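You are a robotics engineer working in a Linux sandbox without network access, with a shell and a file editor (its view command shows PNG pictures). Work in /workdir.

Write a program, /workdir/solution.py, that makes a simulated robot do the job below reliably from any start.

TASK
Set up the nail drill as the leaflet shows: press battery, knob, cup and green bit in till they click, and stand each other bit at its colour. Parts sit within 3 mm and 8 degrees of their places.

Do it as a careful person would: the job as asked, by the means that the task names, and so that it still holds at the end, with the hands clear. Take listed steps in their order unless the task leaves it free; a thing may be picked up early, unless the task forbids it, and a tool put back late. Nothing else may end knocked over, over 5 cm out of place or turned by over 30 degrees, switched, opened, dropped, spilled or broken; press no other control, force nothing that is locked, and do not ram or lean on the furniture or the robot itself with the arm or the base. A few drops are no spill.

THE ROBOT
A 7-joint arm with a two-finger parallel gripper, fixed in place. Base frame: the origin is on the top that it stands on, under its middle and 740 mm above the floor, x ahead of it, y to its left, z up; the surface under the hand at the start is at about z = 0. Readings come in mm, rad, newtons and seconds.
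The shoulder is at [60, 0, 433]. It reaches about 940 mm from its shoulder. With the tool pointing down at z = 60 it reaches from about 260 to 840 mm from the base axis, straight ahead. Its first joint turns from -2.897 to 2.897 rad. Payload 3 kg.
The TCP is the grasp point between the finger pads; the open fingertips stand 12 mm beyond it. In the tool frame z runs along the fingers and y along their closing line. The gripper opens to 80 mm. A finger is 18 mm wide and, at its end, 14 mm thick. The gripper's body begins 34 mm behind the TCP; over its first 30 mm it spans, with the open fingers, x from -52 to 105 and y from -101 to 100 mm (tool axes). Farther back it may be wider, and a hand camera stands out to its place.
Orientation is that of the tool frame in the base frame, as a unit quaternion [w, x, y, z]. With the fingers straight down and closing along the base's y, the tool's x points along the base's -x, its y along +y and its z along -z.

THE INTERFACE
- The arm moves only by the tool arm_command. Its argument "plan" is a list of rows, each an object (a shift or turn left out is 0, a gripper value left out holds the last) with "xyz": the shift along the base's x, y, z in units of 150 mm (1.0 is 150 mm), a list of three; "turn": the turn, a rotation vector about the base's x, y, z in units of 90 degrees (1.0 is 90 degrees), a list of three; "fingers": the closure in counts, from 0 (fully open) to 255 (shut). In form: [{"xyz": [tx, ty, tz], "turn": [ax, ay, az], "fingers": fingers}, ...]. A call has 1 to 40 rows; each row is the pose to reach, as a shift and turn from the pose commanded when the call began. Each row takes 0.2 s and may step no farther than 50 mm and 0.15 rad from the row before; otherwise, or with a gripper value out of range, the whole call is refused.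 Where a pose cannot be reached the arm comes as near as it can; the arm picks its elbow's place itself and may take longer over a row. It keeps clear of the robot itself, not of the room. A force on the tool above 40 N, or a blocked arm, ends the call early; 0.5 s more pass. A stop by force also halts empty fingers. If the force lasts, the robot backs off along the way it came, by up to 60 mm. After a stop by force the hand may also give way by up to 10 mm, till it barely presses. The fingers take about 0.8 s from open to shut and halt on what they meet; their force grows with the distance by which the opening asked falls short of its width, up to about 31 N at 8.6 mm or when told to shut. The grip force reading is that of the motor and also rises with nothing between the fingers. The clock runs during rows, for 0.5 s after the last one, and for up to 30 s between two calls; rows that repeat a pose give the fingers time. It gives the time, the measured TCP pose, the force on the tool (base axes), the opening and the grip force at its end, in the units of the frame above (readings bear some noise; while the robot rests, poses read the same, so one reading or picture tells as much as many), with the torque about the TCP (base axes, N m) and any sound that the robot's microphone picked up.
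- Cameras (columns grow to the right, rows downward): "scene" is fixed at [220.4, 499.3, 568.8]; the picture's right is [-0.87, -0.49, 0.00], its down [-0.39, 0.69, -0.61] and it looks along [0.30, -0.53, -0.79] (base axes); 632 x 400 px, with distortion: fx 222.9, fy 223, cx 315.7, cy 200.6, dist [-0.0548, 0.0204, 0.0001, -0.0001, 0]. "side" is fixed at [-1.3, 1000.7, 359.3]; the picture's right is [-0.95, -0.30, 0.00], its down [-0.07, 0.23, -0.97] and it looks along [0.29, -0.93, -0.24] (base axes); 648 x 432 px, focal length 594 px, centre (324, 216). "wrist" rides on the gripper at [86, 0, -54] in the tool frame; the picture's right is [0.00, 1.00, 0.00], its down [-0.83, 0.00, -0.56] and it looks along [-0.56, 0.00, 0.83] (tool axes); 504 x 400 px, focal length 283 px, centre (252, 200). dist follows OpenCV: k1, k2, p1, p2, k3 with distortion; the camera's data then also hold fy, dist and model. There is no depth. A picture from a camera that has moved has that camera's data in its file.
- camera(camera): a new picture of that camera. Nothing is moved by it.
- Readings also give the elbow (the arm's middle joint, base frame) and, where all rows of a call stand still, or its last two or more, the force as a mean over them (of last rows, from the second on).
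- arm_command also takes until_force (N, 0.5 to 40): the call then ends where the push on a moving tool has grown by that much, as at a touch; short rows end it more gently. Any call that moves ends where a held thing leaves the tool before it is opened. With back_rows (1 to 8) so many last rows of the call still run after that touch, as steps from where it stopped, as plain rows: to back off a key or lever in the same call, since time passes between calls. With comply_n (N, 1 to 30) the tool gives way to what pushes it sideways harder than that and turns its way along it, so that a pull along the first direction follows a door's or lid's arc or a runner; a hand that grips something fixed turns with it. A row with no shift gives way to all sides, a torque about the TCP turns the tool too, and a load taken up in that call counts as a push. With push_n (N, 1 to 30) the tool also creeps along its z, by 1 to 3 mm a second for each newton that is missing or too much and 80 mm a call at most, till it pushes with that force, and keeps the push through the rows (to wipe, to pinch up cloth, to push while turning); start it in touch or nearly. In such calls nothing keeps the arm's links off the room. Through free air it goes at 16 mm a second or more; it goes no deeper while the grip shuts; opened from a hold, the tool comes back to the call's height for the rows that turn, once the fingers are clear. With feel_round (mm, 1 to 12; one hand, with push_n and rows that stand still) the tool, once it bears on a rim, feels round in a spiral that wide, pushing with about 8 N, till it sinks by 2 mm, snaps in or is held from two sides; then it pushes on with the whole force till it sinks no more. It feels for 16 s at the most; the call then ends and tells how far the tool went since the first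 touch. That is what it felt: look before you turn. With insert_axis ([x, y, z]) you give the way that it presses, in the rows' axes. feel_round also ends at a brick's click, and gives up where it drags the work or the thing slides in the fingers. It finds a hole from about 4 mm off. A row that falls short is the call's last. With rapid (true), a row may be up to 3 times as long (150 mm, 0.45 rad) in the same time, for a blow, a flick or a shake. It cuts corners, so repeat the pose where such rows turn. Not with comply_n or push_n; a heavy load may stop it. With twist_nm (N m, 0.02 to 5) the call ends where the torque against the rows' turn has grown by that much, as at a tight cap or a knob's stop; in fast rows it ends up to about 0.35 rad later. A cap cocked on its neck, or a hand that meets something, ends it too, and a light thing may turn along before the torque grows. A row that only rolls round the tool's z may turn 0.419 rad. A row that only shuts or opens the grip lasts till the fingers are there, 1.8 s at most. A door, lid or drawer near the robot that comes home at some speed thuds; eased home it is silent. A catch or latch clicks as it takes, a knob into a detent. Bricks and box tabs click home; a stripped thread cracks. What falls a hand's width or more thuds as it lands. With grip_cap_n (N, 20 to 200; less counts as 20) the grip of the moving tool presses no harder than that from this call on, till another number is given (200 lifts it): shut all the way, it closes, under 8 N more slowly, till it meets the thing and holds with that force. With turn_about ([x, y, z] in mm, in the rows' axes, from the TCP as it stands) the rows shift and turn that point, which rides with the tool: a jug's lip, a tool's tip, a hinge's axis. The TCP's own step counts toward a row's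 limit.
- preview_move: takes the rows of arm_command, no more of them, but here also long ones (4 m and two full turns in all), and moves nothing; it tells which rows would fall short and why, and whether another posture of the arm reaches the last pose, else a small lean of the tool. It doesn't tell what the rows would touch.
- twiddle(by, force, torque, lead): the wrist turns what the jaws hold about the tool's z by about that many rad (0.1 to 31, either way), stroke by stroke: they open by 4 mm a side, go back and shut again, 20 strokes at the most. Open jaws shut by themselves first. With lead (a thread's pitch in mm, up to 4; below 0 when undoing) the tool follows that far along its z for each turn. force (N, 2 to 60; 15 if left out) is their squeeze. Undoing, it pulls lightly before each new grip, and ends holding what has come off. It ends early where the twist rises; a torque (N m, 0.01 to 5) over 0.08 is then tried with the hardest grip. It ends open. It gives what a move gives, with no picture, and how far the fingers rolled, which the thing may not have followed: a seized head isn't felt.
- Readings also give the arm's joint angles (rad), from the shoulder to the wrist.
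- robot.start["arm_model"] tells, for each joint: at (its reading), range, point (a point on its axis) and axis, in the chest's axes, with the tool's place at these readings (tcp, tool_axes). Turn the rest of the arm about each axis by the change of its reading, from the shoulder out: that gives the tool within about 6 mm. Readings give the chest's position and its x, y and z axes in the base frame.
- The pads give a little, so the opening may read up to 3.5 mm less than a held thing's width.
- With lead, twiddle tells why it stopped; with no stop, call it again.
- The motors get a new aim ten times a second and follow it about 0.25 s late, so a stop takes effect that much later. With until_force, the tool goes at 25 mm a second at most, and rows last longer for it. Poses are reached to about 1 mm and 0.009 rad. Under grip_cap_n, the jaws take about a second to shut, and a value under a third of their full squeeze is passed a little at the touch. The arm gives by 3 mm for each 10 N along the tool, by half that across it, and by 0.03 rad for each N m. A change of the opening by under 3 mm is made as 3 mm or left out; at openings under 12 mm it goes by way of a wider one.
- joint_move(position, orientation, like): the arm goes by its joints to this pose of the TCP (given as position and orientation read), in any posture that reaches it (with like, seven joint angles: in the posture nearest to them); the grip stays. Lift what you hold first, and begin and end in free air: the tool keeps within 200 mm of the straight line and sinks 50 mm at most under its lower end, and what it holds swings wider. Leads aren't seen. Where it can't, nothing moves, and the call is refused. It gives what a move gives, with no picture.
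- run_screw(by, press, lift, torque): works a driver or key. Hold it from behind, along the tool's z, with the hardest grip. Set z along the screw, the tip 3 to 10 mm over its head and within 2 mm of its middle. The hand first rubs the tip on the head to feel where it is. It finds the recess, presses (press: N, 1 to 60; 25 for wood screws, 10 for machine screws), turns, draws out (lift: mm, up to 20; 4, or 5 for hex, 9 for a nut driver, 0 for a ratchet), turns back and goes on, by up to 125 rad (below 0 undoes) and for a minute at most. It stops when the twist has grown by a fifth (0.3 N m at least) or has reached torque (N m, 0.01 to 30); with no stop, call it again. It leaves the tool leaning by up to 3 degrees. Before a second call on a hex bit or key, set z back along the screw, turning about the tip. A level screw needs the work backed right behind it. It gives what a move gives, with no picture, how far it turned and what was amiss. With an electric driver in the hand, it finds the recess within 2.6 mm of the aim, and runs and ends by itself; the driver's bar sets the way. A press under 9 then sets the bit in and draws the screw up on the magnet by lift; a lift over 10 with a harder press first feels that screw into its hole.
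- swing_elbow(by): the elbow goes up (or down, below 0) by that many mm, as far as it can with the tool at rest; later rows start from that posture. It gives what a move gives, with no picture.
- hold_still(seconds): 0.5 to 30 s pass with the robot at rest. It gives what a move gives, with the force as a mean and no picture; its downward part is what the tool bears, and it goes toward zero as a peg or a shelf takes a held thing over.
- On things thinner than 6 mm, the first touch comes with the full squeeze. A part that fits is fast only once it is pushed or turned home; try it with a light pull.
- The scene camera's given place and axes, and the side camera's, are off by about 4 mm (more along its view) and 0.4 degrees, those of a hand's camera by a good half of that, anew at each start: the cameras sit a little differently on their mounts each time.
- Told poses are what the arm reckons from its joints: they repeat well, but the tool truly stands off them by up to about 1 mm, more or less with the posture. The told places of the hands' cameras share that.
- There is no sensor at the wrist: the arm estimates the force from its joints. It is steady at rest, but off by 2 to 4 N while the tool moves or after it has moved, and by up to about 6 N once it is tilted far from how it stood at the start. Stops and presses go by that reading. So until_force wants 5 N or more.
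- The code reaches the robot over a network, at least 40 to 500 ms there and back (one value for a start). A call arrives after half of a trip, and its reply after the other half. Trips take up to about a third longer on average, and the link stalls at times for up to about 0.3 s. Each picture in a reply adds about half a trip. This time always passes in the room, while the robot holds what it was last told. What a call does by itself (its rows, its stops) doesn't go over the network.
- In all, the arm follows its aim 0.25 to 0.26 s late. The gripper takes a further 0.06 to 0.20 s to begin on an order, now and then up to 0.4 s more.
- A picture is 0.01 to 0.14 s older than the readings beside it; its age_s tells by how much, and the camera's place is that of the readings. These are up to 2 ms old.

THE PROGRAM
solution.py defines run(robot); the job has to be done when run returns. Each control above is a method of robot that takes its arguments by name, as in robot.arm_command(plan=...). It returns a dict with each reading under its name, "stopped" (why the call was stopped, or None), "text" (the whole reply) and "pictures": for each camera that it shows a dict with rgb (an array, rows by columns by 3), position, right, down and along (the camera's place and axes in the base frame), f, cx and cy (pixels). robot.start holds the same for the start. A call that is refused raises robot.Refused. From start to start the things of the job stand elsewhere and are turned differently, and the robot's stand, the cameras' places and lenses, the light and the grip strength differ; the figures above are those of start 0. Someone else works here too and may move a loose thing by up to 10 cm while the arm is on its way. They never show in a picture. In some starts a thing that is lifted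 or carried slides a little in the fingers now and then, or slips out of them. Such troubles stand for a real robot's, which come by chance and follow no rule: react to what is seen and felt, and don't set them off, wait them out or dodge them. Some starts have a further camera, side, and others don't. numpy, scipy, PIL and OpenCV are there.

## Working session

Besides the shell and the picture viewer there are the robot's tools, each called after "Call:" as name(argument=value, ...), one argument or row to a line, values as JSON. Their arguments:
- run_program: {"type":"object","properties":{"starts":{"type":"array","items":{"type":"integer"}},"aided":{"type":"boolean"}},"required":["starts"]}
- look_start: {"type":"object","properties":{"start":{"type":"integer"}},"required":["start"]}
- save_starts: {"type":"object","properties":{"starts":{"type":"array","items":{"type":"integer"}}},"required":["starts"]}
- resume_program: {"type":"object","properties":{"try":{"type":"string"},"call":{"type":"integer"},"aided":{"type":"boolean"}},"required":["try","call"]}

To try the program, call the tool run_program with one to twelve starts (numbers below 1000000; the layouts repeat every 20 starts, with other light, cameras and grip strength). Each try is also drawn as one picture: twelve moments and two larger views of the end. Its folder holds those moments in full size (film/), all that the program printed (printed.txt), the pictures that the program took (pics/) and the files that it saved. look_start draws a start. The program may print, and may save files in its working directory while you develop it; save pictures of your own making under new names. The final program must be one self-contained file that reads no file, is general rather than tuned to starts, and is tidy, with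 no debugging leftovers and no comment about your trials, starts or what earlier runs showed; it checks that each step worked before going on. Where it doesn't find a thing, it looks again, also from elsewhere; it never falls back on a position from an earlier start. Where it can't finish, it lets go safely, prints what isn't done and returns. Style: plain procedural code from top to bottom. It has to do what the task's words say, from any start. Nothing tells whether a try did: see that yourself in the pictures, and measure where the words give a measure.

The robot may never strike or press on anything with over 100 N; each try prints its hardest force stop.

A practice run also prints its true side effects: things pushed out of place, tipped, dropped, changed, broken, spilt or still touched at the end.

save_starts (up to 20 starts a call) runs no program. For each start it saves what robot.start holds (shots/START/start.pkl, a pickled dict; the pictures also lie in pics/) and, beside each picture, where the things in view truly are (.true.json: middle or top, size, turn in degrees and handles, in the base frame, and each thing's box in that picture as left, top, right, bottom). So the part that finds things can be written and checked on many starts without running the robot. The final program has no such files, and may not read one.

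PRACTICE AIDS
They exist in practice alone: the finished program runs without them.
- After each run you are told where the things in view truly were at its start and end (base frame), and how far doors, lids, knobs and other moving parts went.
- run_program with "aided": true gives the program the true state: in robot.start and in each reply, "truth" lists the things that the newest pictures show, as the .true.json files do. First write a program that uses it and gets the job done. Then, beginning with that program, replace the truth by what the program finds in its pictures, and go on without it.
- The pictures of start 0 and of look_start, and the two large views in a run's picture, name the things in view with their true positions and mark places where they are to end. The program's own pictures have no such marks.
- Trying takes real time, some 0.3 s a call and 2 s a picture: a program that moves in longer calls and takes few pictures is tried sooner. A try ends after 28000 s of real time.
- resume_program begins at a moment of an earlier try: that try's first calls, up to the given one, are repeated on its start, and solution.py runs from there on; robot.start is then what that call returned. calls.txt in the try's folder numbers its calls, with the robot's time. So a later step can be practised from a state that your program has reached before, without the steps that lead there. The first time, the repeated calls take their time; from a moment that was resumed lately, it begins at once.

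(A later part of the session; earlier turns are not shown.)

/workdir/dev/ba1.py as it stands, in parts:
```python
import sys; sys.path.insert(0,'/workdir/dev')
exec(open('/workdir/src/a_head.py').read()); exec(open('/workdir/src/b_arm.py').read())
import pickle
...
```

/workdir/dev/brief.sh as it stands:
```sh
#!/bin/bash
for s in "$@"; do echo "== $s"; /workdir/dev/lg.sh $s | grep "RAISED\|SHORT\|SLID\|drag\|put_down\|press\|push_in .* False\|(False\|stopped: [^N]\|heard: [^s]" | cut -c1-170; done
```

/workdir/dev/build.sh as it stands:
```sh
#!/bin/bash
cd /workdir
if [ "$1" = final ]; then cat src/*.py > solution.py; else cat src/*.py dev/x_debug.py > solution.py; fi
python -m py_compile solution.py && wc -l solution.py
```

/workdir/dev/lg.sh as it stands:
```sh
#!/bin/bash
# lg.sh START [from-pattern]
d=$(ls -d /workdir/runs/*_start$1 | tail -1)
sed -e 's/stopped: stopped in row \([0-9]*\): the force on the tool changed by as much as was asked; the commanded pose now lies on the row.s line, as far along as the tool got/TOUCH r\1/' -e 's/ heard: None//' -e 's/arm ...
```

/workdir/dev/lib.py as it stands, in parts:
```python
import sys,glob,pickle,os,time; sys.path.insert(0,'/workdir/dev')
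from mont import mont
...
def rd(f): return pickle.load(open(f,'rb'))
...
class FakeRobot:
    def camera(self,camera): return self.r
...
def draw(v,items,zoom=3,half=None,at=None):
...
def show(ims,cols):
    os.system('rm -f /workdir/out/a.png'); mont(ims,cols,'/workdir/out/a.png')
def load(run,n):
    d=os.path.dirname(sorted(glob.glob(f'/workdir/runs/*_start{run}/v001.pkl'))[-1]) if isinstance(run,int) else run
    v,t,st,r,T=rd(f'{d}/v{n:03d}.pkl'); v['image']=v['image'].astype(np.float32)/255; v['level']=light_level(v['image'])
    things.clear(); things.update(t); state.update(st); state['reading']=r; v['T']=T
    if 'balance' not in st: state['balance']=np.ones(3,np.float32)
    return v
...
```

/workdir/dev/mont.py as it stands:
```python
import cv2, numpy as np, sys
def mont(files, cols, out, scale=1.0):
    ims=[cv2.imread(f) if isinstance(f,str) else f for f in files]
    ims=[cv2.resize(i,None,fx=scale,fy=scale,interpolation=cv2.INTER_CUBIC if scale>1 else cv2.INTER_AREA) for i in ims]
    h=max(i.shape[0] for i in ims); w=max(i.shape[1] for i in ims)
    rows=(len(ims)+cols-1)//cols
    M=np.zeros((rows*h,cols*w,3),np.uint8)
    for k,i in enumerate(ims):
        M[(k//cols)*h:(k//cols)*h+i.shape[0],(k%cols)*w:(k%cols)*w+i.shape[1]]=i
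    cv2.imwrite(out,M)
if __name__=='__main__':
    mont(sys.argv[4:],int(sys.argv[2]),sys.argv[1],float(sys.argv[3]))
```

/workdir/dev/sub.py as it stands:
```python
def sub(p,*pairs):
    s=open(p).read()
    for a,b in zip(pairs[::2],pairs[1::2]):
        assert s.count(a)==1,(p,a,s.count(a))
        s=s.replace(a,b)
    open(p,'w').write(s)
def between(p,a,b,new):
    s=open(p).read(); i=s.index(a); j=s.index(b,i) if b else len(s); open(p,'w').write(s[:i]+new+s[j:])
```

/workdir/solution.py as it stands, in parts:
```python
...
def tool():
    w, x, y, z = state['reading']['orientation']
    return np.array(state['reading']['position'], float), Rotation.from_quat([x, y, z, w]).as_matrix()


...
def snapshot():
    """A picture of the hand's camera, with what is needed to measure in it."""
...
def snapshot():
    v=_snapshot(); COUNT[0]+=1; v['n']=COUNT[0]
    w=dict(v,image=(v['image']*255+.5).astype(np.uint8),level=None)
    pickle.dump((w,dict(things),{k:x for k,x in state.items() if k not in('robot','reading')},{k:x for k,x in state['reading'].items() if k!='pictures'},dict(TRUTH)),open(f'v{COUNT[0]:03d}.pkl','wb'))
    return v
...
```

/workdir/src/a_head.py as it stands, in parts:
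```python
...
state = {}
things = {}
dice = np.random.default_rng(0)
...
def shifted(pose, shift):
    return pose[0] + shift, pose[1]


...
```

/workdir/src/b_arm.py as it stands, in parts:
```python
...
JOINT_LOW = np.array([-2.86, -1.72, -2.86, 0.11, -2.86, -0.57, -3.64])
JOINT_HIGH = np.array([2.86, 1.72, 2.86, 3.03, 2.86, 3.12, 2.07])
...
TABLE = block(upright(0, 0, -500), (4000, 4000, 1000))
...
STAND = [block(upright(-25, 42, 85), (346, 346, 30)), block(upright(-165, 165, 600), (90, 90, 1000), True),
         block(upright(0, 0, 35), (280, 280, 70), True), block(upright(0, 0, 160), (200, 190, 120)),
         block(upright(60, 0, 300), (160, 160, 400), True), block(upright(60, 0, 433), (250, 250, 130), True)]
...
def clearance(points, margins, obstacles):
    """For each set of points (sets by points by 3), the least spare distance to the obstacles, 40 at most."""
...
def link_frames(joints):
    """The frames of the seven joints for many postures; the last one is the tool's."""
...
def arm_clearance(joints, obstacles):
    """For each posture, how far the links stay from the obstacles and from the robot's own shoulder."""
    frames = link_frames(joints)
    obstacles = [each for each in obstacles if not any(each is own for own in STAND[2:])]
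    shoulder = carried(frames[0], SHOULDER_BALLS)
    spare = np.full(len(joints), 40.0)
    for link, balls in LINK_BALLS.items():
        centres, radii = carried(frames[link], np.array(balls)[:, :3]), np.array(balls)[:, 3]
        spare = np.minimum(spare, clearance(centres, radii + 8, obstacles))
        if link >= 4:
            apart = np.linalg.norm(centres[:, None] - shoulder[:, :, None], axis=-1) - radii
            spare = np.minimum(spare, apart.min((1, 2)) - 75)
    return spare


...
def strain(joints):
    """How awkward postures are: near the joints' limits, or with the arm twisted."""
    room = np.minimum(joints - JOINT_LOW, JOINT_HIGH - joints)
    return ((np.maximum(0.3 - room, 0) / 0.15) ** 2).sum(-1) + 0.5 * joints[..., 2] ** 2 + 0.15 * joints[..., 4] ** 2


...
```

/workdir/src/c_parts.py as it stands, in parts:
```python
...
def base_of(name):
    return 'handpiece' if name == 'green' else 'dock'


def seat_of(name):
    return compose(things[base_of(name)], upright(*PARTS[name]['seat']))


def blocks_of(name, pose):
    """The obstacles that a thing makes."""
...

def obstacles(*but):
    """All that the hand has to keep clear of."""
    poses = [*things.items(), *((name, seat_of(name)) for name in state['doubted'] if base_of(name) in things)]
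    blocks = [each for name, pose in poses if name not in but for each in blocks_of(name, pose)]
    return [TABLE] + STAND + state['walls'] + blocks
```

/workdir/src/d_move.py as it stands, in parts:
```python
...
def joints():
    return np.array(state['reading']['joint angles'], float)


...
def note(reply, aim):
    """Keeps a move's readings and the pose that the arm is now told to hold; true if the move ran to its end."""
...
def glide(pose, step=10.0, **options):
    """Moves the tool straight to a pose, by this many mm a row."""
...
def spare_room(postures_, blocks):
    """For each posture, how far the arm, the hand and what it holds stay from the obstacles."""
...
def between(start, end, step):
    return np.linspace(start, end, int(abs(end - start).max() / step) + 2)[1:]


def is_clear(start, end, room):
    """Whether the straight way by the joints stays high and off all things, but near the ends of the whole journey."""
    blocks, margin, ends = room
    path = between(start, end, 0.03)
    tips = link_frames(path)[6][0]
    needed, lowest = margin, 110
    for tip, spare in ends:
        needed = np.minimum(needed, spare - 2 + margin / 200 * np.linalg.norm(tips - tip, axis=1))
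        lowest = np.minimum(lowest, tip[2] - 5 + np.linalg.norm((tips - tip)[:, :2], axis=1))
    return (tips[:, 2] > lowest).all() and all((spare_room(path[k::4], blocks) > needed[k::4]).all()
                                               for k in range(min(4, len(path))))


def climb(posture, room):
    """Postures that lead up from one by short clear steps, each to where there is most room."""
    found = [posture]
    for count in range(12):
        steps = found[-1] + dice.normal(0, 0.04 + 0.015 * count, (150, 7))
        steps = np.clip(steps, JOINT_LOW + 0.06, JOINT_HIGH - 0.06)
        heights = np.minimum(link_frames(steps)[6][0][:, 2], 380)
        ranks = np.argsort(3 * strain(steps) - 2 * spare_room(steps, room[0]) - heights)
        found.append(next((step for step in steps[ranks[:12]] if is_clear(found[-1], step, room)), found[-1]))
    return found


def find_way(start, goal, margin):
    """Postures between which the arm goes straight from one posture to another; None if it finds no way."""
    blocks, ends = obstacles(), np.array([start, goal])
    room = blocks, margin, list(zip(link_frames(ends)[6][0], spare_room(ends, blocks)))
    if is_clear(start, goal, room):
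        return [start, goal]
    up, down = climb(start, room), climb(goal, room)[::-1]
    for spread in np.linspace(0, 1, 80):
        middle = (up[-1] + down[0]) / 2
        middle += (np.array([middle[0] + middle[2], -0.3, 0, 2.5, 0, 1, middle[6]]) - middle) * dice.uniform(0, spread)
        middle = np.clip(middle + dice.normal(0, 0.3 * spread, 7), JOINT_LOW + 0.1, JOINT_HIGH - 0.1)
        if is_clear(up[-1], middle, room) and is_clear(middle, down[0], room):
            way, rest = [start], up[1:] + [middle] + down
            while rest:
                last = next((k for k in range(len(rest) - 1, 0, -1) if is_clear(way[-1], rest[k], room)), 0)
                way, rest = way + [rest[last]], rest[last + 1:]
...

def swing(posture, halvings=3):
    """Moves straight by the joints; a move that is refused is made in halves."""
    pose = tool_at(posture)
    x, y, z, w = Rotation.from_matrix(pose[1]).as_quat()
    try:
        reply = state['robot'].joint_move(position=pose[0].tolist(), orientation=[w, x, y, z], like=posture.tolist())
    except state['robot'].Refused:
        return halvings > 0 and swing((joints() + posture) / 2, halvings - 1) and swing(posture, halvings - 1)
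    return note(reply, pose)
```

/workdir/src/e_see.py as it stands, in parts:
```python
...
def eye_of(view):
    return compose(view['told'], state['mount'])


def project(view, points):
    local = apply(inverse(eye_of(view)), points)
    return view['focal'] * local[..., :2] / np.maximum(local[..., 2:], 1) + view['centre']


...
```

```bash
cd /workdir && cat > /tmp/e2.py <<'E'
import sys; sys.path.insert(0,'/workdir/dev')
from sub import *
sub('src/b_arm.py',"""    obstacles = [each for each in obstacles if not any(each is own for own in STAND[2:])]
    shoulder""","""    others = [each for each in obstacles if not any(each is own for own in STAND[2:])]
    shoulder""","clearance(centres, radii + 8, obstacles))\n        if link >= 4:","clearance(centres, radii + 8, others))\n        if link >= 4 and len(others) < len(obstacles):",
"from the obstacles and from the robot's own shoulder.","from the obstacles; of the robot itself, the shoulder counts.")
sub('src/c_parts.py','''def obstacles(*but):
    """All that the hand has to keep clear of."""
    poses = [*things.items(), *((name, seat_of(name)) for name in state['doubted'] if base_of(name) in things)]
    blocks = [each for name, pose in poses if name not in but for each in blocks_of(name, pose)]
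    return [TABLE] + STAND + state['walls'] + blocks
''','''def fixed_blocks():
    return [TABLE] + STAND + state['walls']


def loose_blocks(*but):
    poses = [*things.items(), *((name, seat_of(name)) for name in state['doubted'] if base_of(name) in things)]
    return [each for name, pose in poses if name not in but for each in blocks_of(name, pose)]


def obstacles(*but):
    """All that the hand has to keep clear of."""
    return fixed_blocks() + loose_blocks(*but)
''')
between('src/d_move.py','def is_clear','def swing','''def is_clear(start, end, room):
    """Whether the straight way by the joints stays high and off all things, but near the ends of the whole journey."""
    path, (ends, groups) = between(start, end, 0.025), room
    tips = link_frames(path)[6][0]
    apart = tips[:, None] - ends
    if (tips[:, 2] < np.minimum(110, (ends[:, 2] - 5 + np.linalg.norm(apart[..., :2], axis=2)).min(1))).any():
        return False
    for blocks, margin, spares in groups:
        needed = np.minimum(margin, (spares - 2 + margin / 200 * np.linalg.norm(apart, axis=2)).min(1))
        if not all((spare_room(path[k::4], blocks) > needed[k::4]).all() for k in range(min(4, len(path)))):
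            return False
    return True


def climb(posture, room):
    """Postures that lead up from one by short clear steps, each to where there is most room."""
    found, blocks = [posture], obstacles()
    for count in range(12):
        steps = found[-1] + dice.normal(0, 0.04 + 0.015 * count, (150, 7))
        steps = np.clip(steps, JOINT_LOW + 0.06, JOINT_HIGH - 0.06)
        heights = np.minimum(link_frames(steps)[6][0][:, 2], 380)
        ranks = np.argsort(3 * strain(steps) - 2 * spare_room(steps, blocks) - heights)
        found.append(next((step for step in steps[ranks[:12]] if is_clear(found[-1], step, room)), found[-1]))
    return found


def find_way(start, goal, margin):
    """Postures between which the arm goes straight from one posture to another; None if it finds no way."""
    ends = np.array([start, goal])
    groups = (loose_blocks(), margin), (fixed_blocks(), margin / 2)
    room = link_frames(ends)[6][0], [(blocks, width, spare_room(ends, blocks)) for blocks, width in groups]
    if is_clear(start, goal, room):
        return [start, goal]
    up, down = climb(start, room), climb(goal, room)[::-1]
    for spread in np.linspace(0, 1, 80):
        middle = (up[-1] + down[0]) / 2
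        folded = np.array([middle[0] + middle[2], -0.3, 0, 2.5, 0, 1, middle[6]])
        middle += (folded - middle) * dice.uniform(0, spread) + dice.normal(0, 0.3 * spread, 7)
        middle = np.clip(middle, JOINT_LOW + 0.1, JOINT_HIGH - 0.1)
        if is_clear(up[-1], middle, room) and is_clear(middle, down[0], room):
            way, rest = [start], up[1:] + [middle] + down
            while rest:
                last = next((k for k in range(len(rest) - 1, 0, -1) if is_clear(way[-1], rest[k], room)), 0)
                way, rest = way + [rest[last]], rest[last + 1:]
            return way
    return None


def travel(goal):
    """Takes the arm to a posture by a clear way; false if it finds none."""
    for margin in (39, 39, 28, 18):
        way = find_way(joints(), goal, margin)
        if way and all(swing(posture) for a, b in zip(way, way[1:]) for posture in between(a, b, 1.0)):
            return True
    return False


''')
E
python /tmp/e2.py && cd dev && cat t14.py; cat > t25.py <<'E'
from lib import *
# travel test between consecutive pictures' postures that are far apart
import collections
res=collections.Counter(); cpu=[]
for s in (275,264,278,237):
    d=os.path.dirname(sorted(glob.glob(f'/workdir/runs/*_start{s}/v001.pkl'))[-1]); N=len(glob.glob(d+'/v*.pkl'))
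    for n in range(14,N,3):
        q0=np.array(rd(f'{d}/v{n-1:03d}.pkl')[3]['joint angles']); load(s,n); q1=joints()
        if abs(q1-q0).max()<0.5 or spare_room(np.array([q0,q1]),obstacles()).min()<0: continue
        t=time.time()
        for m in (39,39,28,18):
            w=find_way(q0,q1,m)
            if w: break
        res[m if w else None]+=1; cpu.append(time.time()-t)
        if not w or m<39: print(s,n,m,bool(w),spare_room(np.array([q0,q1]),loose_blocks()),spare_room(np.array([q0,q1]),fixed_blocks()))
print(res,np.mean(cpu),np.max(cpu))
E
python t25.py
```

```text
from lib import *
for run,n,names in ((245,88,['yellow','red','blue']),(234,119,['blue']),(245,80,['H']),(234,103,['H']),(221,105,['blue'])):
    v=load(run,n)
    for name in names:
      for sh in (0,3,5):
        state['shyness']=sh
        if name=='H': plan=best_stance(state['held'],seat_of(state['held']),state['hold'],40,False)
        elif things[name][1][2,2]>.9: plan=plan_to_seat(name,things[name])
        else:
            if sh: continue
            plan=plan_to_open(name)
        if not plan: print(run,name,'noplan'); continue
        if name!='H': state['reading']['finger_gap']=plan['opening']
        out=[]
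        t=time.time()
        for k in range(4):
            w=find_way(joints(),plan['posture'],20); out.append(w and (len(w)-1,round(sum(abs(a-b).max() for a,b in zip(w,w[1:])),1)))
        print(run,name,out,round((time.time()-t)/4,1),abs(joints()-plan['posture']).max().round(1))
275 170 28 True [ 3.97 40.  ] [ 3.51 40.  ]
237 92 28 True [35.91 32.86] [12.01 40.  ]
237 122 18 True [ 6.05 19.61] [40. 40.]
Counter({39: 115, 28: 2, 18: 1}) 0.830206186084424 10.483045816421509
```

```bash
cd /workdir && dev/build.sh && cat >> solution.py <<'E'

class Stop(BaseException): pass
_sf=set_fingers
def set_fingers(o):
    if o==0: snapshot(); raise Stop
    _sf(o)
def next_part(f): return 'blue'
_r2=run
def run(robot):
    try: _r2(robot)
    except Stop: print('at grasp', tool())
E
python -m py_compile solution.py
```

```text
1727 solution.py
```

Call:
run_program(
  starts=[295],
  aided=true,
)

```text
start 295: the program ran to its end; ended at 281 s after 123 calls; force stops 0; side effects: none; picture: runs/024_start295/film.png
truly, at the start (base frame, mm): nail drill dock middle [316.0, 149.0, 26.0], turned 9.0 degrees; drill handpiece middle [315.0, 324.0, 59.0], turned 100.0 degrees; polishing bit middle [302.0, -141.0, 28.0], turned 86.0 degrees; polishing bit middle [199.0, -55.0, 30.0], turned -9.0 degrees; polishing bit middle [347.0, -62.0, 29.0], turned 86.0 degrees; polishing bit middle [268.0, -57.0, 27.0], turned 86.0 degrees; drill battery pack middle [184.0, 372.0, 49.0], turned -60.0 degrees; speed knob middle [222.0, 302.0, 29.0], turned 100.0 degrees; handpiece cup middle [423.0, 387.0, 15.0], turned -114.0 degrees; polishing bit middle [217.0, -133.0, 30.0], turned 86.0 degrees; nail drill parts board middle [250.0, 348.0, 10.0], turned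 -80.0 degrees; nail drill leaflet middle [562.0, 51.0, 133.0], turned -91.0 degrees
truly, at the end (base frame, mm): nail drill dock middle [316.0, 149.0, 26.0], turned 9.0 degrees; drill handpiece middle [315.0, 324.0, 59.0], turned 100.0 degrees; polishing bit middle [302.0, -141.0, 28.0], turned 86.0 degrees; polishing bit middle [199.0, -55.0, 30.0], turned -9.0 degrees; polishing bit middle [347.0, -62.0, 29.0], turned 86.0 degrees; polishing bit middle [268.0, -57.0, 27.0], turned 86.0 degrees; drill battery pack middle [184.0, 372.0, 49.0], turned -60.0 degrees; speed knob middle [222.0, 302.0, 29.0], turned 100.0 degrees; handpiece cup middle [423.0, 387.0, 15.0], turned -114.0 degrees; polishing bit middle [217.0, -133.0, 30.0], turned 86.0 degrees; nail drill parts board middle [265.0, -97.0, 10.0], turned -94.0 degrees; nail drill leaflet middle [562.0, 51.0, 133.0], turned -91.0 degrees; nail drill parts board middle [250.0, 348.0, 10.0], turned -80.0 degrees
at grasp (array([200.5, -55.3,  42.4]), array([[ 1. ,  0. , -0.3],
       [ 0. , -1. , -0. ],
       [-0.3,  0. , -1. ]]))
```

```bash
cd /workdir && tail -3 runs/024_start295/calls.txt && cat > dev/x_stuck.py <<'E'

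np.set_printoptions(suppress=True,linewidth=170,precision=1)
def tell(tag):
    r=state['robot'].camera(camera='wrist'); T=r.get('truth') or []
    b=[(t['centre'],t['tilt']) for t in T if 'polishing' in t['name'] and int(t['size'][2])==48]
    d=[(t['centre'],t['tilt']) for t in T if 'board' in t['name'] and t['centre'][1]<0]
    R=state['reading']; print(tag,R['position'],'F',R['force'],'gap',R['finger_gap'],'blue',b,'board',d,(R['stopped'] or '')[:20])
def begin(robot):
    state.update(robot=robot, reading=robot.start, heard='', held=None, hold=None, walls=[], doubted=[], brought=set(), missed=[])
    state['aim']=tool(); tell('start')
E
cat > dev/x_s1.py <<'E'
def run(robot):
    begin(robot); set_fingers(0); tell('shut')
    for k in range(14):
        glide(shifted(state['aim'],2*Z),1); tell(k)
        if abs(state['reading']['force'][2])>22: break
E
cat src/a_head.py src/b_arm.py src/c_parts.py src/d_move.py dev/x_stuck.py dev/x_s1.py > solution.py
```

```text
121 278.2 s camera
122 279.9 s arm_command
123 280.3 s camera
```

Call:
resume_program(
  try="024_start295",
  call=123,
  aided=true,
)

```text
start 295: the program ran to its end; ended at 315 s after 31 calls; force stops 1, the hardest at 40 N; side effects: none; picture: runs/025_start295/film.png
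truly, at the start (base frame, mm): nail drill dock middle [316.0, 149.0, 26.0], turned 9.0 degrees; drill handpiece middle [315.0, 324.0, 59.0], turned 100.0 degrees; polishing bit middle [302.0, -141.0, 28.0], turned 86.0 degrees; polishing bit middle [199.0, -55.0, 30.0], turned -9.0 degrees; polishing bit middle [347.0, -62.0, 29.0], turned 86.0 degrees; polishing bit middle [268.0, -57.0, 27.0], turned 86.0 degrees; drill battery pack middle [184.0, 372.0, 49.0], turned -60.0 degrees; speed knob middle [222.0, 302.0, 29.0], turned 100.0 degrees; handpiece cup middle [423.0, 387.0, 15.0], turned -114.0 degrees; polishing bit middle [217.0, -133.0, 30.0], turned 86.0 degrees; nail drill parts board middle [250.0, 348.0, 10.0], turned -80.0 degrees; nail drill leaflet middle [562.0, 51.0, 133.0], turned -91.0 degrees
truly, at the end (base frame, mm): nail drill dock middle [316.0, 149.0, 26.0], turned 9.0 degrees; drill handpiece middle [315.0, 324.0, 59.0], turned 100.0 degrees; polishing bit middle [287.0, -149.0, 30.0], turned 26.0 degrees; polishing bit middle [185.0, -62.0, 24.0], turned -1.0 degrees; polishing bit middle [334.0, -74.0, 30.0], turned 125.0 degrees; polishing bit middle [255.0, -65.0, 31.0], turned 142.0 degrees; drill battery pack middle [184.0, 372.0, 49.0], turned -60.0 degrees; speed knob middle [222.0, 302.0, 29.0], turned 100.0 degrees; handpiece cup middle [423.0, 387.0, 15.0], turned -114.0 degrees; polishing bit middle [203.0, -140.0, 35.0], turned -1.0 degrees; nail drill parts board middle [249.0, -105.0, 14.0], turned -96.0 degrees; nail drill leaflet middle [562.0, 51.0, 133.0], turned -91.0 degrees; nail drill parts board middle [250.0, 348.0, 10.0], turned -80.0 degrees
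start [200.4, -55.3, 42.4] F [0.7, 0.1, 0.9] gap 26.1 blue [([199.0, -55.0, 30.0], 0)] board [([265.0, -97.0, 10.0], 0)] 
shut [200.6, -55.2, 41.6] F [-0.6, 0.6, -0.8] gap 11.4 blue [([200.0, -55.0, 27.0], 3)] board [([264.0, -100.0, 10.0], 0)] 
0 [200.2, -55.4, 43.3] F [0.0, 1.1, 0.3] gap 11.1 blue [([202.0, -55.0, 24.0], 8)] board [([264.0, -102.0, 11.0], 0)] 
1 [200.0, -56.1, 47.4] F [-1.1, -1.4, 1.9] gap 8.7 blue [([198.0, -56.0, 24.0], 2)] board [([259.0, -104.0, 14.0], 2)] 
2 [200.8, -55.6, 50.3] F [0.7, -5.7, -7.2] gap 7.5 blue [([197.0, -56.0, 24.0], 2)] board [([257.0, -105.0, 14.0], 2)] 
3 [200.5, -55.4, 52.6] F [0.2, -1.0, 12.7] gap 6.3 blue [([195.0, -56.0, 24.0], 2)] board [([257.0, -103.0, 14.0], 2)] 
4 [199.5, -55.5, 54.2] F [0.2, -8.0, -4.0] gap 5.7 blue [([193.0, -57.0, 24.0], 2)] board [([255.0, -103.0, 14.0], 2)] 
5 [200.0, -56.9, 56.2] F [-1.0, 1.0, 7.5] gap 4.5 blue [([190.0, -57.0, 24.0], 1)] board [([253.0, -102.0, 14.0], 1)] 
6 [201.1, -56.6, 57.2] F [-0.2, 0.3, 1.1] gap 0.0 blue [([184.0, -61.0, 24.0], 2)] board [([248.0, -105.0, 14.0], 2)] stopped in row 1: th
7 [200.8, -56.6, 59.1] F [0.2, -0.4, 1.3] gap 0.0 blue [([185.0, -62.0, 24.0], 2)] board [([249.0, -105.0, 14.0], 2)] 
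8 [200.8, -56.8, 61.3] F [-0.3, 0.9, 1.7] gap 0.0 blue [([185.0, -62.0, 24.0], 2)] board [([249.0, -105.0, 14.0], 2)] 
9 [200.8, -56.6, 63.2] F [-0.9, 0.4, 0.7] gap 0.0 blue [([185.0, -62.0, 24.0], 2)] board [([249.0, -105.0, 14.0], 2)] 
10 [201.1, -56.7, 65.5] F [-0.8, 0.6, 0.3] gap 0.0 blue [([185.0, -62.0, 24.0], 2)] board [([249.0, -105.0, 14.0], 2)] 
11 [201.0, -56.5, 68.0] F [-0.1, -0.3, -0.7] gap 0.0 blue [([185.0, -62.0, 24.0], 2)] board [([249.0, -105.0, 14.0], 2)] 
12 [201.2, -56.4, 70.0] F [-0.6, 0.0, -1.2] gap 0.0 blue [([185.0, -62.0, 24.0], 2)] board [([249.0, -105.0, 14.0], 2)] 
13 [201.2, -56.6, 71.5] F [-1.0, -0.1, -1.2] gap 0.0 blue [([185.0, -62.0, 24.0], 2)] board [([249.0, -105.0, 14.0], 2)]
```

```bash
cd /workdir && cat > dev/x_s1.py <<'E'
def run(robot):
    begin(robot); set_fingers(15); tell('near')
    rows=[{'fingers':255,'xyz':[0,0,h/150]} for h in (0.3,1,3,8,16,26)]
    note(robot.arm_command(plan=rows),shifted(state['aim'],26*Z)); tell('up')
    glide(shifted(state['aim'],2*Z),1); tell('more')
E
cat src/a_head.py src/b_arm.py src/c_parts.py src/d_move.py dev/x_stuck.py dev/x_s1.py > solution.py
```

```text
(no output)
```

Call:
resume_program(
  try="024_start295",
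  call=123,
  aided=true,
)

```text
start 295: the program ran to its end; ended at 289 s after 7 calls; force stops 0; side effects: none; picture: runs/026_start295/film.png
truly, at the start (base frame, mm): nail drill dock middle [316.0, 149.0, 26.0], turned 9.0 degrees; drill handpiece middle [315.0, 324.0, 59.0], turned 100.0 degrees; polishing bit middle [302.0, -141.0, 28.0], turned 86.0 degrees; polishing bit middle [199.0, -55.0, 30.0], turned -9.0 degrees; polishing bit middle [347.0, -62.0, 29.0], turned 86.0 degrees; polishing bit middle [268.0, -57.0, 27.0], turned 86.0 degrees; drill battery pack middle [184.0, 372.0, 49.0], turned -60.0 degrees; speed knob middle [222.0, 302.0, 29.0], turned 100.0 degrees; handpiece cup middle [423.0, 387.0, 15.0], turned -114.0 degrees; polishing bit middle [217.0, -133.0, 30.0], turned 86.0 degrees; nail drill parts board middle [250.0, 348.0, 10.0], turned -80.0 degrees; nail drill leaflet middle [562.0, 51.0, 133.0], turned -91.0 degrees
truly, at the end (base frame, mm): nail drill dock middle [316.0, 149.0, 26.0], turned 9.0 degrees; drill handpiece middle [315.0, 324.0, 59.0], turned 100.0 degrees; polishing bit middle [295.0, -146.0, 28.0], turned 73.0 degrees; polishing bit middle [199.0, -54.0, 27.0], turned -9.0 degrees; polishing bit middle [347.0, -73.0, 29.0], turned 105.0 degrees; polishing bit middle [268.0, -62.0, 27.0], turned 88.0 degrees; drill battery pack middle [184.0, 372.0, 49.0], turned -60.0 degrees; speed knob middle [222.0, 302.0, 29.0], turned 100.0 degrees; handpiece cup middle [423.0, 387.0, 15.0], turned -114.0 degrees; polishing bit middle [211.0, -132.0, 30.0], turned 74.0 degrees; nail drill parts board middle [262.0, -100.0, 10.0], turned -98.0 degrees; nail drill leaflet middle [562.0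, 51.0, 133.0], turned -91.0 degrees; nail drill parts board middle [250.0, 348.0, 10.0], turned -80.0 degrees
start [200.5, -55.2, 42.3] F [0.7, 0.1, 0.9] gap 26.1 blue [([199.0, -55.0, 30.0], 0)] board [([265.0, -97.0, 10.0], 0)] 
near [200.5, -55.2, 42.3] F [0.6, 0.2, 0.9] gap 15.0 blue [([199.0, -55.0, 30.0], 0)] board [([265.0, -97.0, 10.0], 0)] 
up [200.6, -54.9, 67.6] F [-0.5, 1.3, 0.0] gap 0.0 blue [([200.0, -54.0, 27.0], 4)] board [([262.0, -100.0, 10.0], 0)] stopped in row 6: th
more [200.6, -55.1, 69.3] F [-0.3, 0.4, -0.5] gap 0.0 blue [([199.0, -54.0, 27.0], 2)] board [([262.0, -100.0, 10.0], 0)]
```

```bash
cd /workdir && cat > dev/x_s1.py <<'E'
def run(robot):
    begin(robot); glide(shifted(state['aim'],-7*Z),1); set_fingers(15); tell('near')
    set_fingers(0); tell('shut')
    for k in range(10):
        glide(shifted(state['aim'],3*Z),1.5); tell(k)
        if state['reading']['stopped']: break
E
cat src/a_head.py src/b_arm.py src/c_parts.py src/d_move.py dev/x_stuck.py dev/x_s1.py > solution.py
```

```text
(no output)
```

Call:
resume_program(
  try="024_start295",
  call=123,
  aided=true,
)

```text
start 295: the program ran to its end; ended at 292 s after 8 calls; force stops 1, the hardest at 40 N; side effects: drill bit blue is still touched; picture: runs/027_start295/film.png
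truly, at the start (base frame, mm): nail drill dock middle [316.0, 149.0, 26.0], turned 9.0 degrees; drill handpiece middle [315.0, 324.0, 59.0], turned 100.0 degrees; polishing bit middle [302.0, -141.0, 28.0], turned 86.0 degrees; polishing bit middle [199.0, -55.0, 30.0], turned -9.0 degrees; polishing bit middle [347.0, -62.0, 29.0], turned 86.0 degrees; polishing bit middle [268.0, -57.0, 27.0], turned 86.0 degrees; drill battery pack middle [184.0, 372.0, 49.0], turned -60.0 degrees; speed knob middle [222.0, 302.0, 29.0], turned 100.0 degrees; handpiece cup middle [423.0, 387.0, 15.0], turned -114.0 degrees; polishing bit middle [217.0, -133.0, 30.0], turned 86.0 degrees; nail drill parts board middle [250.0, 348.0, 10.0], turned -80.0 degrees; nail drill leaflet middle [562.0, 51.0, 133.0], turned -91.0 degrees
truly, at the end (base frame, mm): nail drill dock middle [316.0, 149.0, 26.0], turned 9.0 degrees; drill handpiece middle [315.0, 324.0, 59.0], turned 100.0 degrees; polishing bit middle [196.0, -57.0, 24.0], turned 13.0 degrees; polishing bit middle [346.0, -90.0, 30.0], turned 103.0 degrees; polishing bit middle [267.0, -71.0, 31.0], turned 101.0 degrees; drill battery pack middle [184.0, 372.0, 49.0], turned -60.0 degrees; speed knob middle [222.0, 302.0, 29.0], turned 100.0 degrees; handpiece cup middle [423.0, 387.0, 15.0], turned -114.0 degrees; polishing bit middle [205.0, -138.0, 35.0], turned 80.0 degrees; nail drill parts board middle [256.0, -109.0, 14.0], turned -104.0 degrees; nail drill leaflet middle [562.0, 51.0, 133.0], turned -91.0 degrees; nail drill parts board middle [250.0, 348.0, 10.0], turned -80.0 degrees
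start [200.5, -55.2, 42.3] F [0.7, 0.1, 0.9] gap 26.1 blue [([199.0, -55.0, 30.0], 0)] board [([265.0, -97.0, 10.0], 0)] 
near [200.5, -55.4, 35.3] F [0.5, 0.4, 0.2] gap 15.0 blue [([199.0, -55.0, 30.0], 0)] board [([265.0, -97.0, 10.0], 0)] 
shut [200.5, -55.3, 34.8] F [0.1, -1.1, 0.2] gap 11.4 blue [([199.0, -55.0, 26.0], 4)] board [([262.0, -101.0, 10.0], 0)] 
0 [200.1, -54.5, 40.3] F [-2.0, 5.8, -2.9] gap 10.5 blue [([196.0, -55.0, 24.0], 2)] board [([258.0, -107.0, 14.0], 2)] stopped in row 3: th
```

```bash
cd /workdir && python - <<'E'
import json,glob
for s in range(20):
    T={}
    for c in ('scene','wrist','side'):
        try: L=json.load(open(f'shots/{s}/pics/000_{c}.true.json'))['things']
        except Exception: continue
        for t in L:
            if 'polishing' in t['name'] and int(t['size'][2]) in (48,44): T[int(t['size'][2])]=(t['centre'],t['tilt'],t['yaw'],t.get('foot_top_z'))
    print(s,'blue',T.get(48),'black',T.get(44))
E
dev/lg.sh 250 | grep -A12 "plan_pick blue.*cost" | head -40 | cut -c1-170; cd dev; cat > t24.py <<'E'
from lib import *
ims=[]
for s in (250,219):
  d=os.path.dirname(sorted(glob.glob(f'/workdir/runs/*_start{s}/v001.pkl'))[-1]); N=len(glob.glob(d+'/v*.pkl')); k=0
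  for n in range(7,N):
    v=load(s,n)
    if 'blue' in things and 'blue' not in state['seated'] and k<6:
        c=things['blue'][0]+things['blue'][1][:,2]*22
        u=project(v,c); d=np.linalg.norm(eye_of(v)[0]-c)
        if 10<u[0]<494 and 10<u[1]<390 and d<200:
            im=draw(v,[],3,55,c); cv2.putText(im,f'{s} {n}',(4,20),0,.7,(0,0,255),2); ims.append(im); k+=1
show(ims,6)
E
python t24.py
```

```text
0 blue ([178.0, -70.0, 29.0], 0, 100.0, [5.0, 53.0]) black ([257.0, -56.0, 27.0], 0, 100.0, [5.0, 49.0])
1 blue ([240.0, -72.0, 7.0], 101, 84.0, [-5.0, 18.0]) black ([242.0, -162.0, 27.0], 0, 47.0, [5.0, 49.0])
2 blue ([192.0, -57.0, 29.0], 0, 91.0, [5.0, 53.0]) black ([285.0, 23.0, 5.0], 82, -87.0, [-6.0, 15.0])
3 blue ([170.0, 69.0, 29.0], 0, 90.0, [5.0, 53.0]) black ([250.0, 69.0, 27.0], 0, 90.0, [5.0, 49.0])
4 blue ([173.0, -46.0, 29.0], 0, 91.0, [5.0, 53.0]) black ([253.0, -45.0, 27.0], 0, 91.0, [5.0, 49.0])
5 blue ([194.0, -44.0, 29.0], 0, 95.0, [5.0, 53.0]) black ([273.0, -37.0, 27.0], 0, 95.0, [5.0, 49.0])
6 blue ([179.0, -114.0, 29.0], 0, 100.0, [5.0, 53.0]) black ([258.0, -100.0, 27.0], 0, 100.0, [5.0, 49.0])
7 blue ([189.0, -56.0, 29.0], 0, 92.0, [5.0, 53.0]) black ([221.0, 21.0, 5.0], 82, -120.0, [-6.0, 15.0])
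8 blue ([183.0, -64.0, 29.0], 0, 95.0, [5.0, 53.0]) black ([268.0, 27.0, 4.0], 82, 139.0, [-8.0, 17.0])
9 blue ([157.0, -98.0, 29.0], 0, 47.0, [5.0, 53.0]) black ([317.0, -120.0, 5.0], 82, -102.0, [-6.0, 15.0])
10 blue ([141.0, -129.0, 21.0], 30, 89.0, [-4.0, 46.0]) black ([149.0, -209.0, 27.0], 0, 41.0, [5.0, 49.0])
11 blue ([173.0, -80.0, 29.0], 0, 41.0, [5.0, 53.0]) black ([288.0, -88.0, 5.0], 82, -26.0, [-6.0, 15.0])
12 blue ([232.0, -75.0, 29.0], 0, 42.0, [5.0, 53.0]) black ([285.0, -134.0, 27.0], 0, 42.0, [5.0, 49.0])
13 blue ([194.0, -94.0, 29.0], 0, 88.0, [5.0, 53.0]) black ([257.0, -18.0, 5.0], 82, 69.0, [-6.0, 15.0])
14 blue ([231.0, -42.0, 7.0], 101, -126.0, [-5.0, 18.0]) black ([241.0, -59.0, 5.0], 82, 57.0, [-6.0, 15.0])
15 blue ([199.0, -55.0, 30.0], 0, -9.0, [6.0, 54.0]) black ([268.0, -57.0, 27.0], 0, 86.0, [5.0, 49.0])
16 blue ([129.0, -143.0, 29.0], 0, 88.0, [5.0, 53.0]) black ([195.0, -68.0, 5.0], 82, 115.0, [-6.0, 15.0])
17 blue ([173.0, 23.0, 7.0], 101, 78.0, [-5.0, 18.0]) black ([299.0, 36.0, 5.0], 82, -69.0, [-6.0, 15.0])
18 blue ([206.0, 125.0, 7.0], 101, -90.0, [-5.0, 18.0]) black ([274.0, 113.0, 5.0], 82, 114.0, [-6.0, 15.0])
19 blue ([54.0, -209.0, 21.0], 30, 168.0, [-3.0, 46.0]) black ([79.0, -295.0, 27.0], 0, 48.0, [5.0, 49.0])
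185s plan_pick blue v30 c89 cpu14 cost 10.7 slant -71 skew -22 at [143. -131.2 35.3] open 30 q [-0.4 0.5 -0.1 2.7 -0.3 0.8 -0. ] goal [146.2 -281.4 30.7]
222s refine blue v31 c94 [150.1 -121.2 -0.2] err [-0. 0.1 -0.4] tilt 30:30
224s refine blue v32 c96 [150.4 -121.2 0.2] err [0.2 0.2 0. ] tilt 30:30
226s refine blue v33 c98 [150.4 -121.2 0.2] err [0.2 0.2 -0. ] tilt 30:30
228s call 100 TOUCH r7 F [-1.2, 0.2, -0.4] at [142.6, -130.5, 34.6] gap 30.1
235s grasped grip@[-2.1 0. 7.7] tip@[-33.3 -0. 18.5]
235s measure_hold v34 c105 grip@[-1. -0.4 9.3] tip@[-33.7 2.7 12. ] slant -85.4 side -5.5 gap 10.5 err [0. -0.3 -2.8] tilt 35:34
235s SLID from grasped grip@[-2.1 0. 7.7] tip@[-33.3 -0. 18.5]
235s pick blue v34 c105 
249s call 113 TOUCH r11 F [-0.2, 0.9, 1.6] at [175.2, -301.4, 34.9] gap 10.5
268s inspect blue v36 c122 (True, 'err [-0. 0. -0.4] tilt 101:101')
268s put_down v36 c122 cpu5 
268s plan_pick blue v36 c122 cost 10.5 slant 53 skew 0 at [175.4 -306.1 35.5] open 26 q [-0.9 0.7 -0.1 2.2 -0.3 1.1 -0.2] goal [384.7 -56.5 21.5]
268s prepare blue v36 c122 cpu63 
268s plan_pick battery v36 c122 cost 0.0 slant 0 skew -0 at [499. 162.7 71.6] open 35 q [0.4 0.4 -0. 2.5 0. 0.3 -0.6] goal [421.3 -116.6 13.5]
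268s prepare battery v36 c122 
279s refine battery v37 c126 [500.1 163.1 19. ] err [-0. 0.2 -1.2] tilt 0:0
281s refine battery v38 c128 [500. 163.7 18.1] err [-0. 0.8 -2.1] tilt 0:0
283s refine battery v39 c130 [499.9 163.5 18.5] err [-0.2 0.6 -1.7] tilt 0:0
289s grasped grip@[0.2 0. 5.4] tip@[-0. -0. 53.4]
289s measure_hold v40 c135 grip@[0. 0.3 5. ] tip@[-0.5 0.8 53. ] slant -0.6 side -0.5 gap 20.6 err [0.9 1.2 -1.6] tilt 0:0
289s pick battery v40 c135 
294s refine dock v41 c138 [367.2 -91.7 40.2] err [0.2 -0.7 0.2] tilt 0:0
294s measure_hold v41 c138 grip@[-0.2 0.1 4.7] tip@[-1.6 0.4 52.7] slant -1.6 side -0.3 gap 20.6 err [1.3 0.2 -1.2] tilt 1:1
297s refine dock v42 c140 [366.9 -91.8 39.6] err [-0.1 -0.8 -0.4] tilt 0:0
--
552s plan_pick blue v77 c324 cost 10.5 slant 53 skew 0 at [175.4 -306.1 35.5] open 26 q [-0.9 0.7 -0.1 2.2 -0.3 1.1 -0.2] goal [384.4 -56.8 21.5]
552s prepare blue v77 c324 
565s refine blue v78 c330 [146.8 -284.5 30.4] err [-0.3 0.4 -1. ] tilt 101:101
567s refine blue v79 c332 [146.8 -285. 29.7] err [-0.1 -0.1 -0.7] tilt 98:101
569s refine blue v80 c334 [147. -284.9 29.8] err [0.1 0.1 -1.1] tilt 99:101
571s call 336 TOUCH r6 F [-1.6, 0.7, -0.8] at [175.6, -305.9, 34.9] gap 26.6
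578s grasped grip@[-6.8 0. 9.8] tip@[18.7 -0. 30.7]
578s measure_hold v81 c341 grip@[-7. 0.1 9.8] tip@[18.6 -0. 30.6] slant 50.9 side 0.3 gap 10.1 err [0.4 0.2 -1. ] tilt 100:101
578s pick blue v81 c341 
593s refine dock v82 c347 [366.5 -92.2 39.6] err [0.5 -0.2 -0.4] tilt 0:0
593s measure_hold v82 c347 grip@[-6.5 0.4 10.2] tip@[19.4 0.3 30.6] slant 51.8 side 0.2 gap 10.1 err [0.3 -0.8 -0.2] tilt 1:1
595s refine dock v83 c349 [366.5 -91.9 39.7] err [0.5 0.1 -0.3] tilt 0:0
595s measure_hold v83 c349 grip@[-6.6 -0.2 10.2] tip@[19.3 -0.3 30.6] slant 51.9 side 0.3 gap 10.1 err [0.8 -1.5 -0.3] tilt 0:0
```

```bash
cd /workdir && cat > dev/x_s1.py <<'E'
def run(robot):
    begin(robot); set_fingers(18); glide(shifted(state['aim'],6*Z),2)
    for d in (1,1,1,1,1,1,1,-1,-1,-1,-1,-1,-1,-1,-1,-1,-1,-1,-1,-1,-1):
        glide(shifted(state['aim'],2.5*d*Y),1.5); tell(d)
        if state['reading']['stopped']: break
E
cat src/a_head.py src/b_arm.py src/c_parts.py src/d_move.py dev/x_stuck.py dev/x_s1.py > solution.py
```

```text
(no output)
```

Call:
resume_program(
  try="024_start295",
  call=123,
  aided=true,
)

```text
start 295: the program ran to its end; ended at 328 s after 45 calls; force stops 0; side effects: none; picture: runs/028_start295/film.png
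truly, at the start (base frame, mm): nail drill dock middle [316.0, 149.0, 26.0], turned 9.0 degrees; drill handpiece middle [315.0, 324.0, 59.0], turned 100.0 degrees; polishing bit middle [302.0, -141.0, 28.0], turned 86.0 degrees; polishing bit middle [199.0, -55.0, 30.0], turned -9.0 degrees; polishing bit middle [347.0, -62.0, 29.0], turned 86.0 degrees; polishing bit middle [268.0, -57.0, 27.0], turned 86.0 degrees; drill battery pack middle [184.0, 372.0, 49.0], turned -60.0 degrees; speed knob middle [222.0, 302.0, 29.0], turned 100.0 degrees; handpiece cup middle [423.0, 387.0, 15.0], turned -114.0 degrees; polishing bit middle [217.0, -133.0, 30.0], turned 86.0 degrees; nail drill parts board middle [250.0, 348.0, 10.0], turned -80.0 degrees; nail drill leaflet middle [562.0, 51.0, 133.0], turned -91.0 degrees
truly, at the end (base frame, mm): nail drill dock middle [316.0, 149.0, 26.0], turned 9.0 degrees; drill handpiece middle [315.0, 324.0, 59.0], turned 100.0 degrees; polishing bit middle [196.0, -69.0, 28.0], turned -44.0 degrees; polishing bit middle [340.0, -64.0, 29.0], turned 95.0 degrees; polishing bit middle [261.0, -66.0, 27.0], turned 90.0 degrees; drill battery pack middle [184.0, 372.0, 49.0], turned -60.0 degrees; speed knob middle [222.0, 302.0, 29.0], turned 100.0 degrees; handpiece cup middle [423.0, 387.0, 15.0], turned -114.0 degrees; polishing bit middle [218.0, -146.0, 30.0], turned 88.0 degrees; nail drill parts board middle [261.0, -106.0, 10.0], turned -90.0 degrees; nail drill leaflet middle [562.0, 51.0, 133.0], turned -91.0 degrees; nail drill parts board middle [250.0, 348.0, 10.0], turned -80.0 degrees
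47.7] F [-0.2, 0.9, 0.2] gap 18.0 blue [([199.0, -55.0, 30.0], 0)] board [([265.0, -97.0, 10.0], 0)] 
1 [200.3, -50.3, 47.8] F [0.2, 0.7, 0.0] gap 18.0 blue [([201.0, -53.0, 30.0], 0)] board [([265.0, -95.0, 10.0], 0)] 
1 [200.4, -47.5, 48.0] F [-0.1, -0.1, 1.0] gap 18.0 blue [([203.0, -50.0, 29.0], 2)] board [([266.0, -94.0, 10.0], 0)] 
1 [200.5, -45.5, 47.8] F [-0.5, 0.4, 1.0] gap 18.0 blue [([203.0, -48.0, 30.0], 2)] board [([266.0, -92.0, 10.0], 0)] 
1 [200.3, -42.6, 48.0] F [-0.1, -0.5, 1.4] gap 18.0 blue [([203.0, -45.0, 29.0], 1)] board [([267.0, -90.0, 10.0], 0)] 
1 [200.0, -40.5, 47.4] F [0.4, -0.6, 0.6] gap 18.0 blue [([204.0, -43.0, 29.0], 1)] board [([267.0, -89.0, 10.0], 0)] 
1 [200.4, -37.9, 47.7] F [0.3, -0.4, 1.7] gap 18.0 blue [([206.0, -40.0, 29.0], 2)] board [([268.0, -87.0, 10.0], 0)] 
-1 [200.5, -40.4, 47.6] F [0.2, -0.7, 1.7] gap 18.0 blue [([206.0, -40.0, 29.0], 2)] board [([268.0, -87.0, 10.0], 0)] 
-1 [200.4, -42.7, 47.6] F [-0.4, 0.3, 1.7] gap 18.0 blue [([205.0, -40.0, 29.0], 1)] board [([268.0, -87.0, 10.0], 0)] 
-1 [200.2, -44.9, 47.5] F [-1.3, 0.2, 0.7] gap 18.0 blue [([202.0, -42.0, 29.0], 1)] board [([267.0, -89.0, 10.0], 0)] 
-1 [200.2, -48.1, 47.4] F [0.1, 0.6, 0.7] gap 18.0 blue [([200.0, -45.0, 29.0], 2)] board [([266.0, -90.0, 10.0], 0)] 
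-1 [200.6, -50.1, 48.5] F [0.9, 0.3, 1.2] gap 18.0 blue [([200.0, -48.0, 29.0], 0)] board [([265.0, -92.0, 10.0], 0)] 
-1 [200.5, -52.4, 48.4] F [0.6, 0.2, 0.4] gap 18.0 blue [([199.0, -49.0, 29.0], 2)] board [([265.0, -93.0, 10.0], 0)] 
-1 [200.6, -55.3, 48.2] F [0.6, -0.2, 0.5] gap 18.0 blue [([198.0, -52.0, 29.0], 2)] board [([264.0, -95.0, 10.0], 0)] 
-1 [200.7, -57.3, 48.1] F [0.7, 0.1, 0.7] gap 18.0 blue [([199.0, -54.0, 29.0], 0)] board [([264.0, -96.0, 10.0], 0)] 
-1 [200.2, -60.2, 48.0] F [0.6, 0.6, 0.3] gap 18.0 blue [([195.0, -56.0, 28.0], 4)] board [([264.0, -98.0, 10.0], 0)] 
-1 [200.4, -63.0, 48.2] F [-0.2, 0.7, -1.0] gap 18.0 blue [([195.0, -60.0, 28.0], 6)] board [([263.0, -100.0, 10.0], 0)] 
-1 [200.2, -65.2, 48.1] F [-0.6, 0.6, -1.1] gap 18.0 blue [([202.0, -62.0, 28.0], 1)] board [([263.0, -101.0, 10.0], 0)] 
-1 [200.4, -68.0, 48.0] F [0.2, 0.3, 0.3] gap 18.0 blue [([201.0, -65.0, 28.0], 1)] board [([262.0, -103.0, 10.0], 0)] 
-1 [200.6, -69.9, 48.0] F [-0.1, 0.3, -0.2] gap 18.0 blue [([195.0, -67.0, 28.0], 3)] board [([262.0, -104.0, 10.0], 0)] 
-1 [200.4, -72.9, 47.7] F [-0.3, 0.2, -0.2] gap 18.0 blue [([196.0, -69.0, 28.0], 3)] board [([261.0, -106.0, 10.0], 0)]
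```

```bash
cd /workdir && grep -l "held up" runs/0{17,18,19,20,21,22}*/log.txt; dev/brief.sh 272 278 271 262 263 267 269 273 | grep -v "SHORT\|put_down v" | cut -c1-150
```

```text
runs/019_start217/log.txt
runs/022_start275/log.txt
== 272
360s pick cup RAISED Failed('the handpiece is not where it was') v 48 call 177
420s pick cup RAISED Failed('the handpiece is not where it was') v 58 call 208
970s SLID from grasped grip@[-0.2 0. 3.7] tip@[-2. 0. 40.6]
980s push_in yellow v130 c530 False left [0.8 -0.1 16.2] F [-0.8, 2.4, 9.4] 
988s push_in yellow v131 c537 False left [0.5 0.8 16.4] F [-1.0, 2.3, 8.9] 
997s push_in yellow v132 c544 False left [0.8 0.1 16.1] F [-1.4, 1.8, 10.2] 
1005s push_in yellow v133 c551 False left [-0.1 0.4 16.2] F [-1.4, 1.9, 10.0] 
1012s push_in yellow v134 c557 False left [0.6 0.3 15.7] F [-0.2, 2.2, 7.8] 
1021s push_in yellow v135 c564 False left [0.3 0.5 15.8] F [-0.4, 1.5, 9.1] 
1030s push_in yellow v136 c571 False left [0.2 0.6 15.5] F [-1.6, 0.4, 10.3] 
1038s push_in yellow v137 c578 False left [-0.2 0.7 15.9] F [-0.9, 0.8, 9.2] 
1046s push_in yellow v138 c584 False left [0.6 -0.6 15.5] F [-1.3, 1.1, 7.4] 
1054s push_in yellow v139 c591 False left [0.5 1.2 15.5] F [-1.8, 2.1, 9.6] 
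1063s push_in yellow v140 c598 False left [0.9 0.3 15.2] F [-2.5, 1.5, 9.5] 
1068s place yellow RAISED Failed('the yellow did not find its way in') v 141 call 601
1102s place yellow RAISED Failed('the yellow did not go in') v 146 call 622
== 278
264s SLID from grasped grip@[1.2 0. 9.7] tip@[30.2 -0. -6.1]
351s pick black RAISED Failed('the dock is not where it was') v 35 call 122
351s prepare black RAISED Failed('the dock is not where it was') v 35 call 122
482s SLID from grasped grip@[-0.4 0. 3.8] tip@[-0.4 0. 14.8]
499s push_in knob v56 c210 False left [0.1 0. 9.5] F [-0.7, 0.0, 10.4] 
500s SLID from grasped grip@[-1.6 0.4 5.5] tip@[-3. 0.4 16.4]
719s place green RAISED Failed('the arm found no way') v 79 call 350
1028s place blue RAISED Failed('the leaflet is not where it was') v 104 call 507
1060s place blue RAISED Failed('the leaflet is not where it was') v 110 call 523
1200s place blue RAISED Failed('the leaflet is not where it was') v 122 call 575
1241s push_in blue v130 c599 False left [0.3 0.2 18.4] F [-0.6, -1.8, 7.2] 
== 271
114s inspect knob v19 c53 cpu8 (False, array([499.3, 138.8, 20.5]))
430s SLID from grasped grip@[0.3 0. 3.9] tip@[-1. 0. 36.9]
731s pick blue RAISED Failed('the arm found no way') v 101 call 456
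783s SLID from grasped grip@[0.2 0. 3.8] tip@[-1.6 -0. 40.8]
== 262
439s SLID from grasped grip@[-0.1 0. 3.3] tip@[-1.3 -0. 36.3]
== 263
282s pick knob RAISED Failed('the knob is not where it was') v 37 call 131
320s inspect knob v43 c145 cpu7 (False, array([410.9, 191.2, 25.4]))
333s inspect knob v44 c149 cpu4 (False, array([568.5, 48.5, 32.5]))
== 267
266s SLID from grasped grip@[2.1 0. 9.5] tip@[36.7 0. 1.3]
555s SLID from grasped grip@[-0.4 0. 3.8] tip@[30.3 -0. 77.7]
570s push_in handpiece v66 c274 False left [1.3 0.3 26.6] F [0.7, -2.6, 5.3] 
579s push_in handpiece v67 c281 False left [0.8 0.6 26.7] F [0.2, -1.5, 8.2] 
587s push_in handpiece v68 c287 False left [0.8 0.8 26.2] F [-1.0, -2.2, 6.0] 
596s push_in handpiece v69 c294 False left [0.4 0.3 26.6] F [-1.4, -1.0, 9.4] 
598s SLID from grasped grip@[-1.2 -0.2 5.3] tip@[36.2 0.1 76. ]
877s SLID from grasped grip@[0. 0. 4.7] tip@[12.2 0. 35.3]
== 269
232s SLID from grasped grip@[2.8 0. 11.4] tip@[-31.9 -0. 18.8]
681s SLID from grasped grip@[-4.6 0. 8. ] tip@[16.6 0. 36.5]
837s push_in blue v107 c450 False left [-0.2 0.1 18.2] F [-1.8, -0.1, 8.3] 
== 273
245s SLID from grasped grip@[0.8 0. 8.9] tip@[-34.5 0. 12.8]
938s push_in blue v114 c520 False left [-0. 0.2 16.2] F [-1.5, -1.9, 7.7] 
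```

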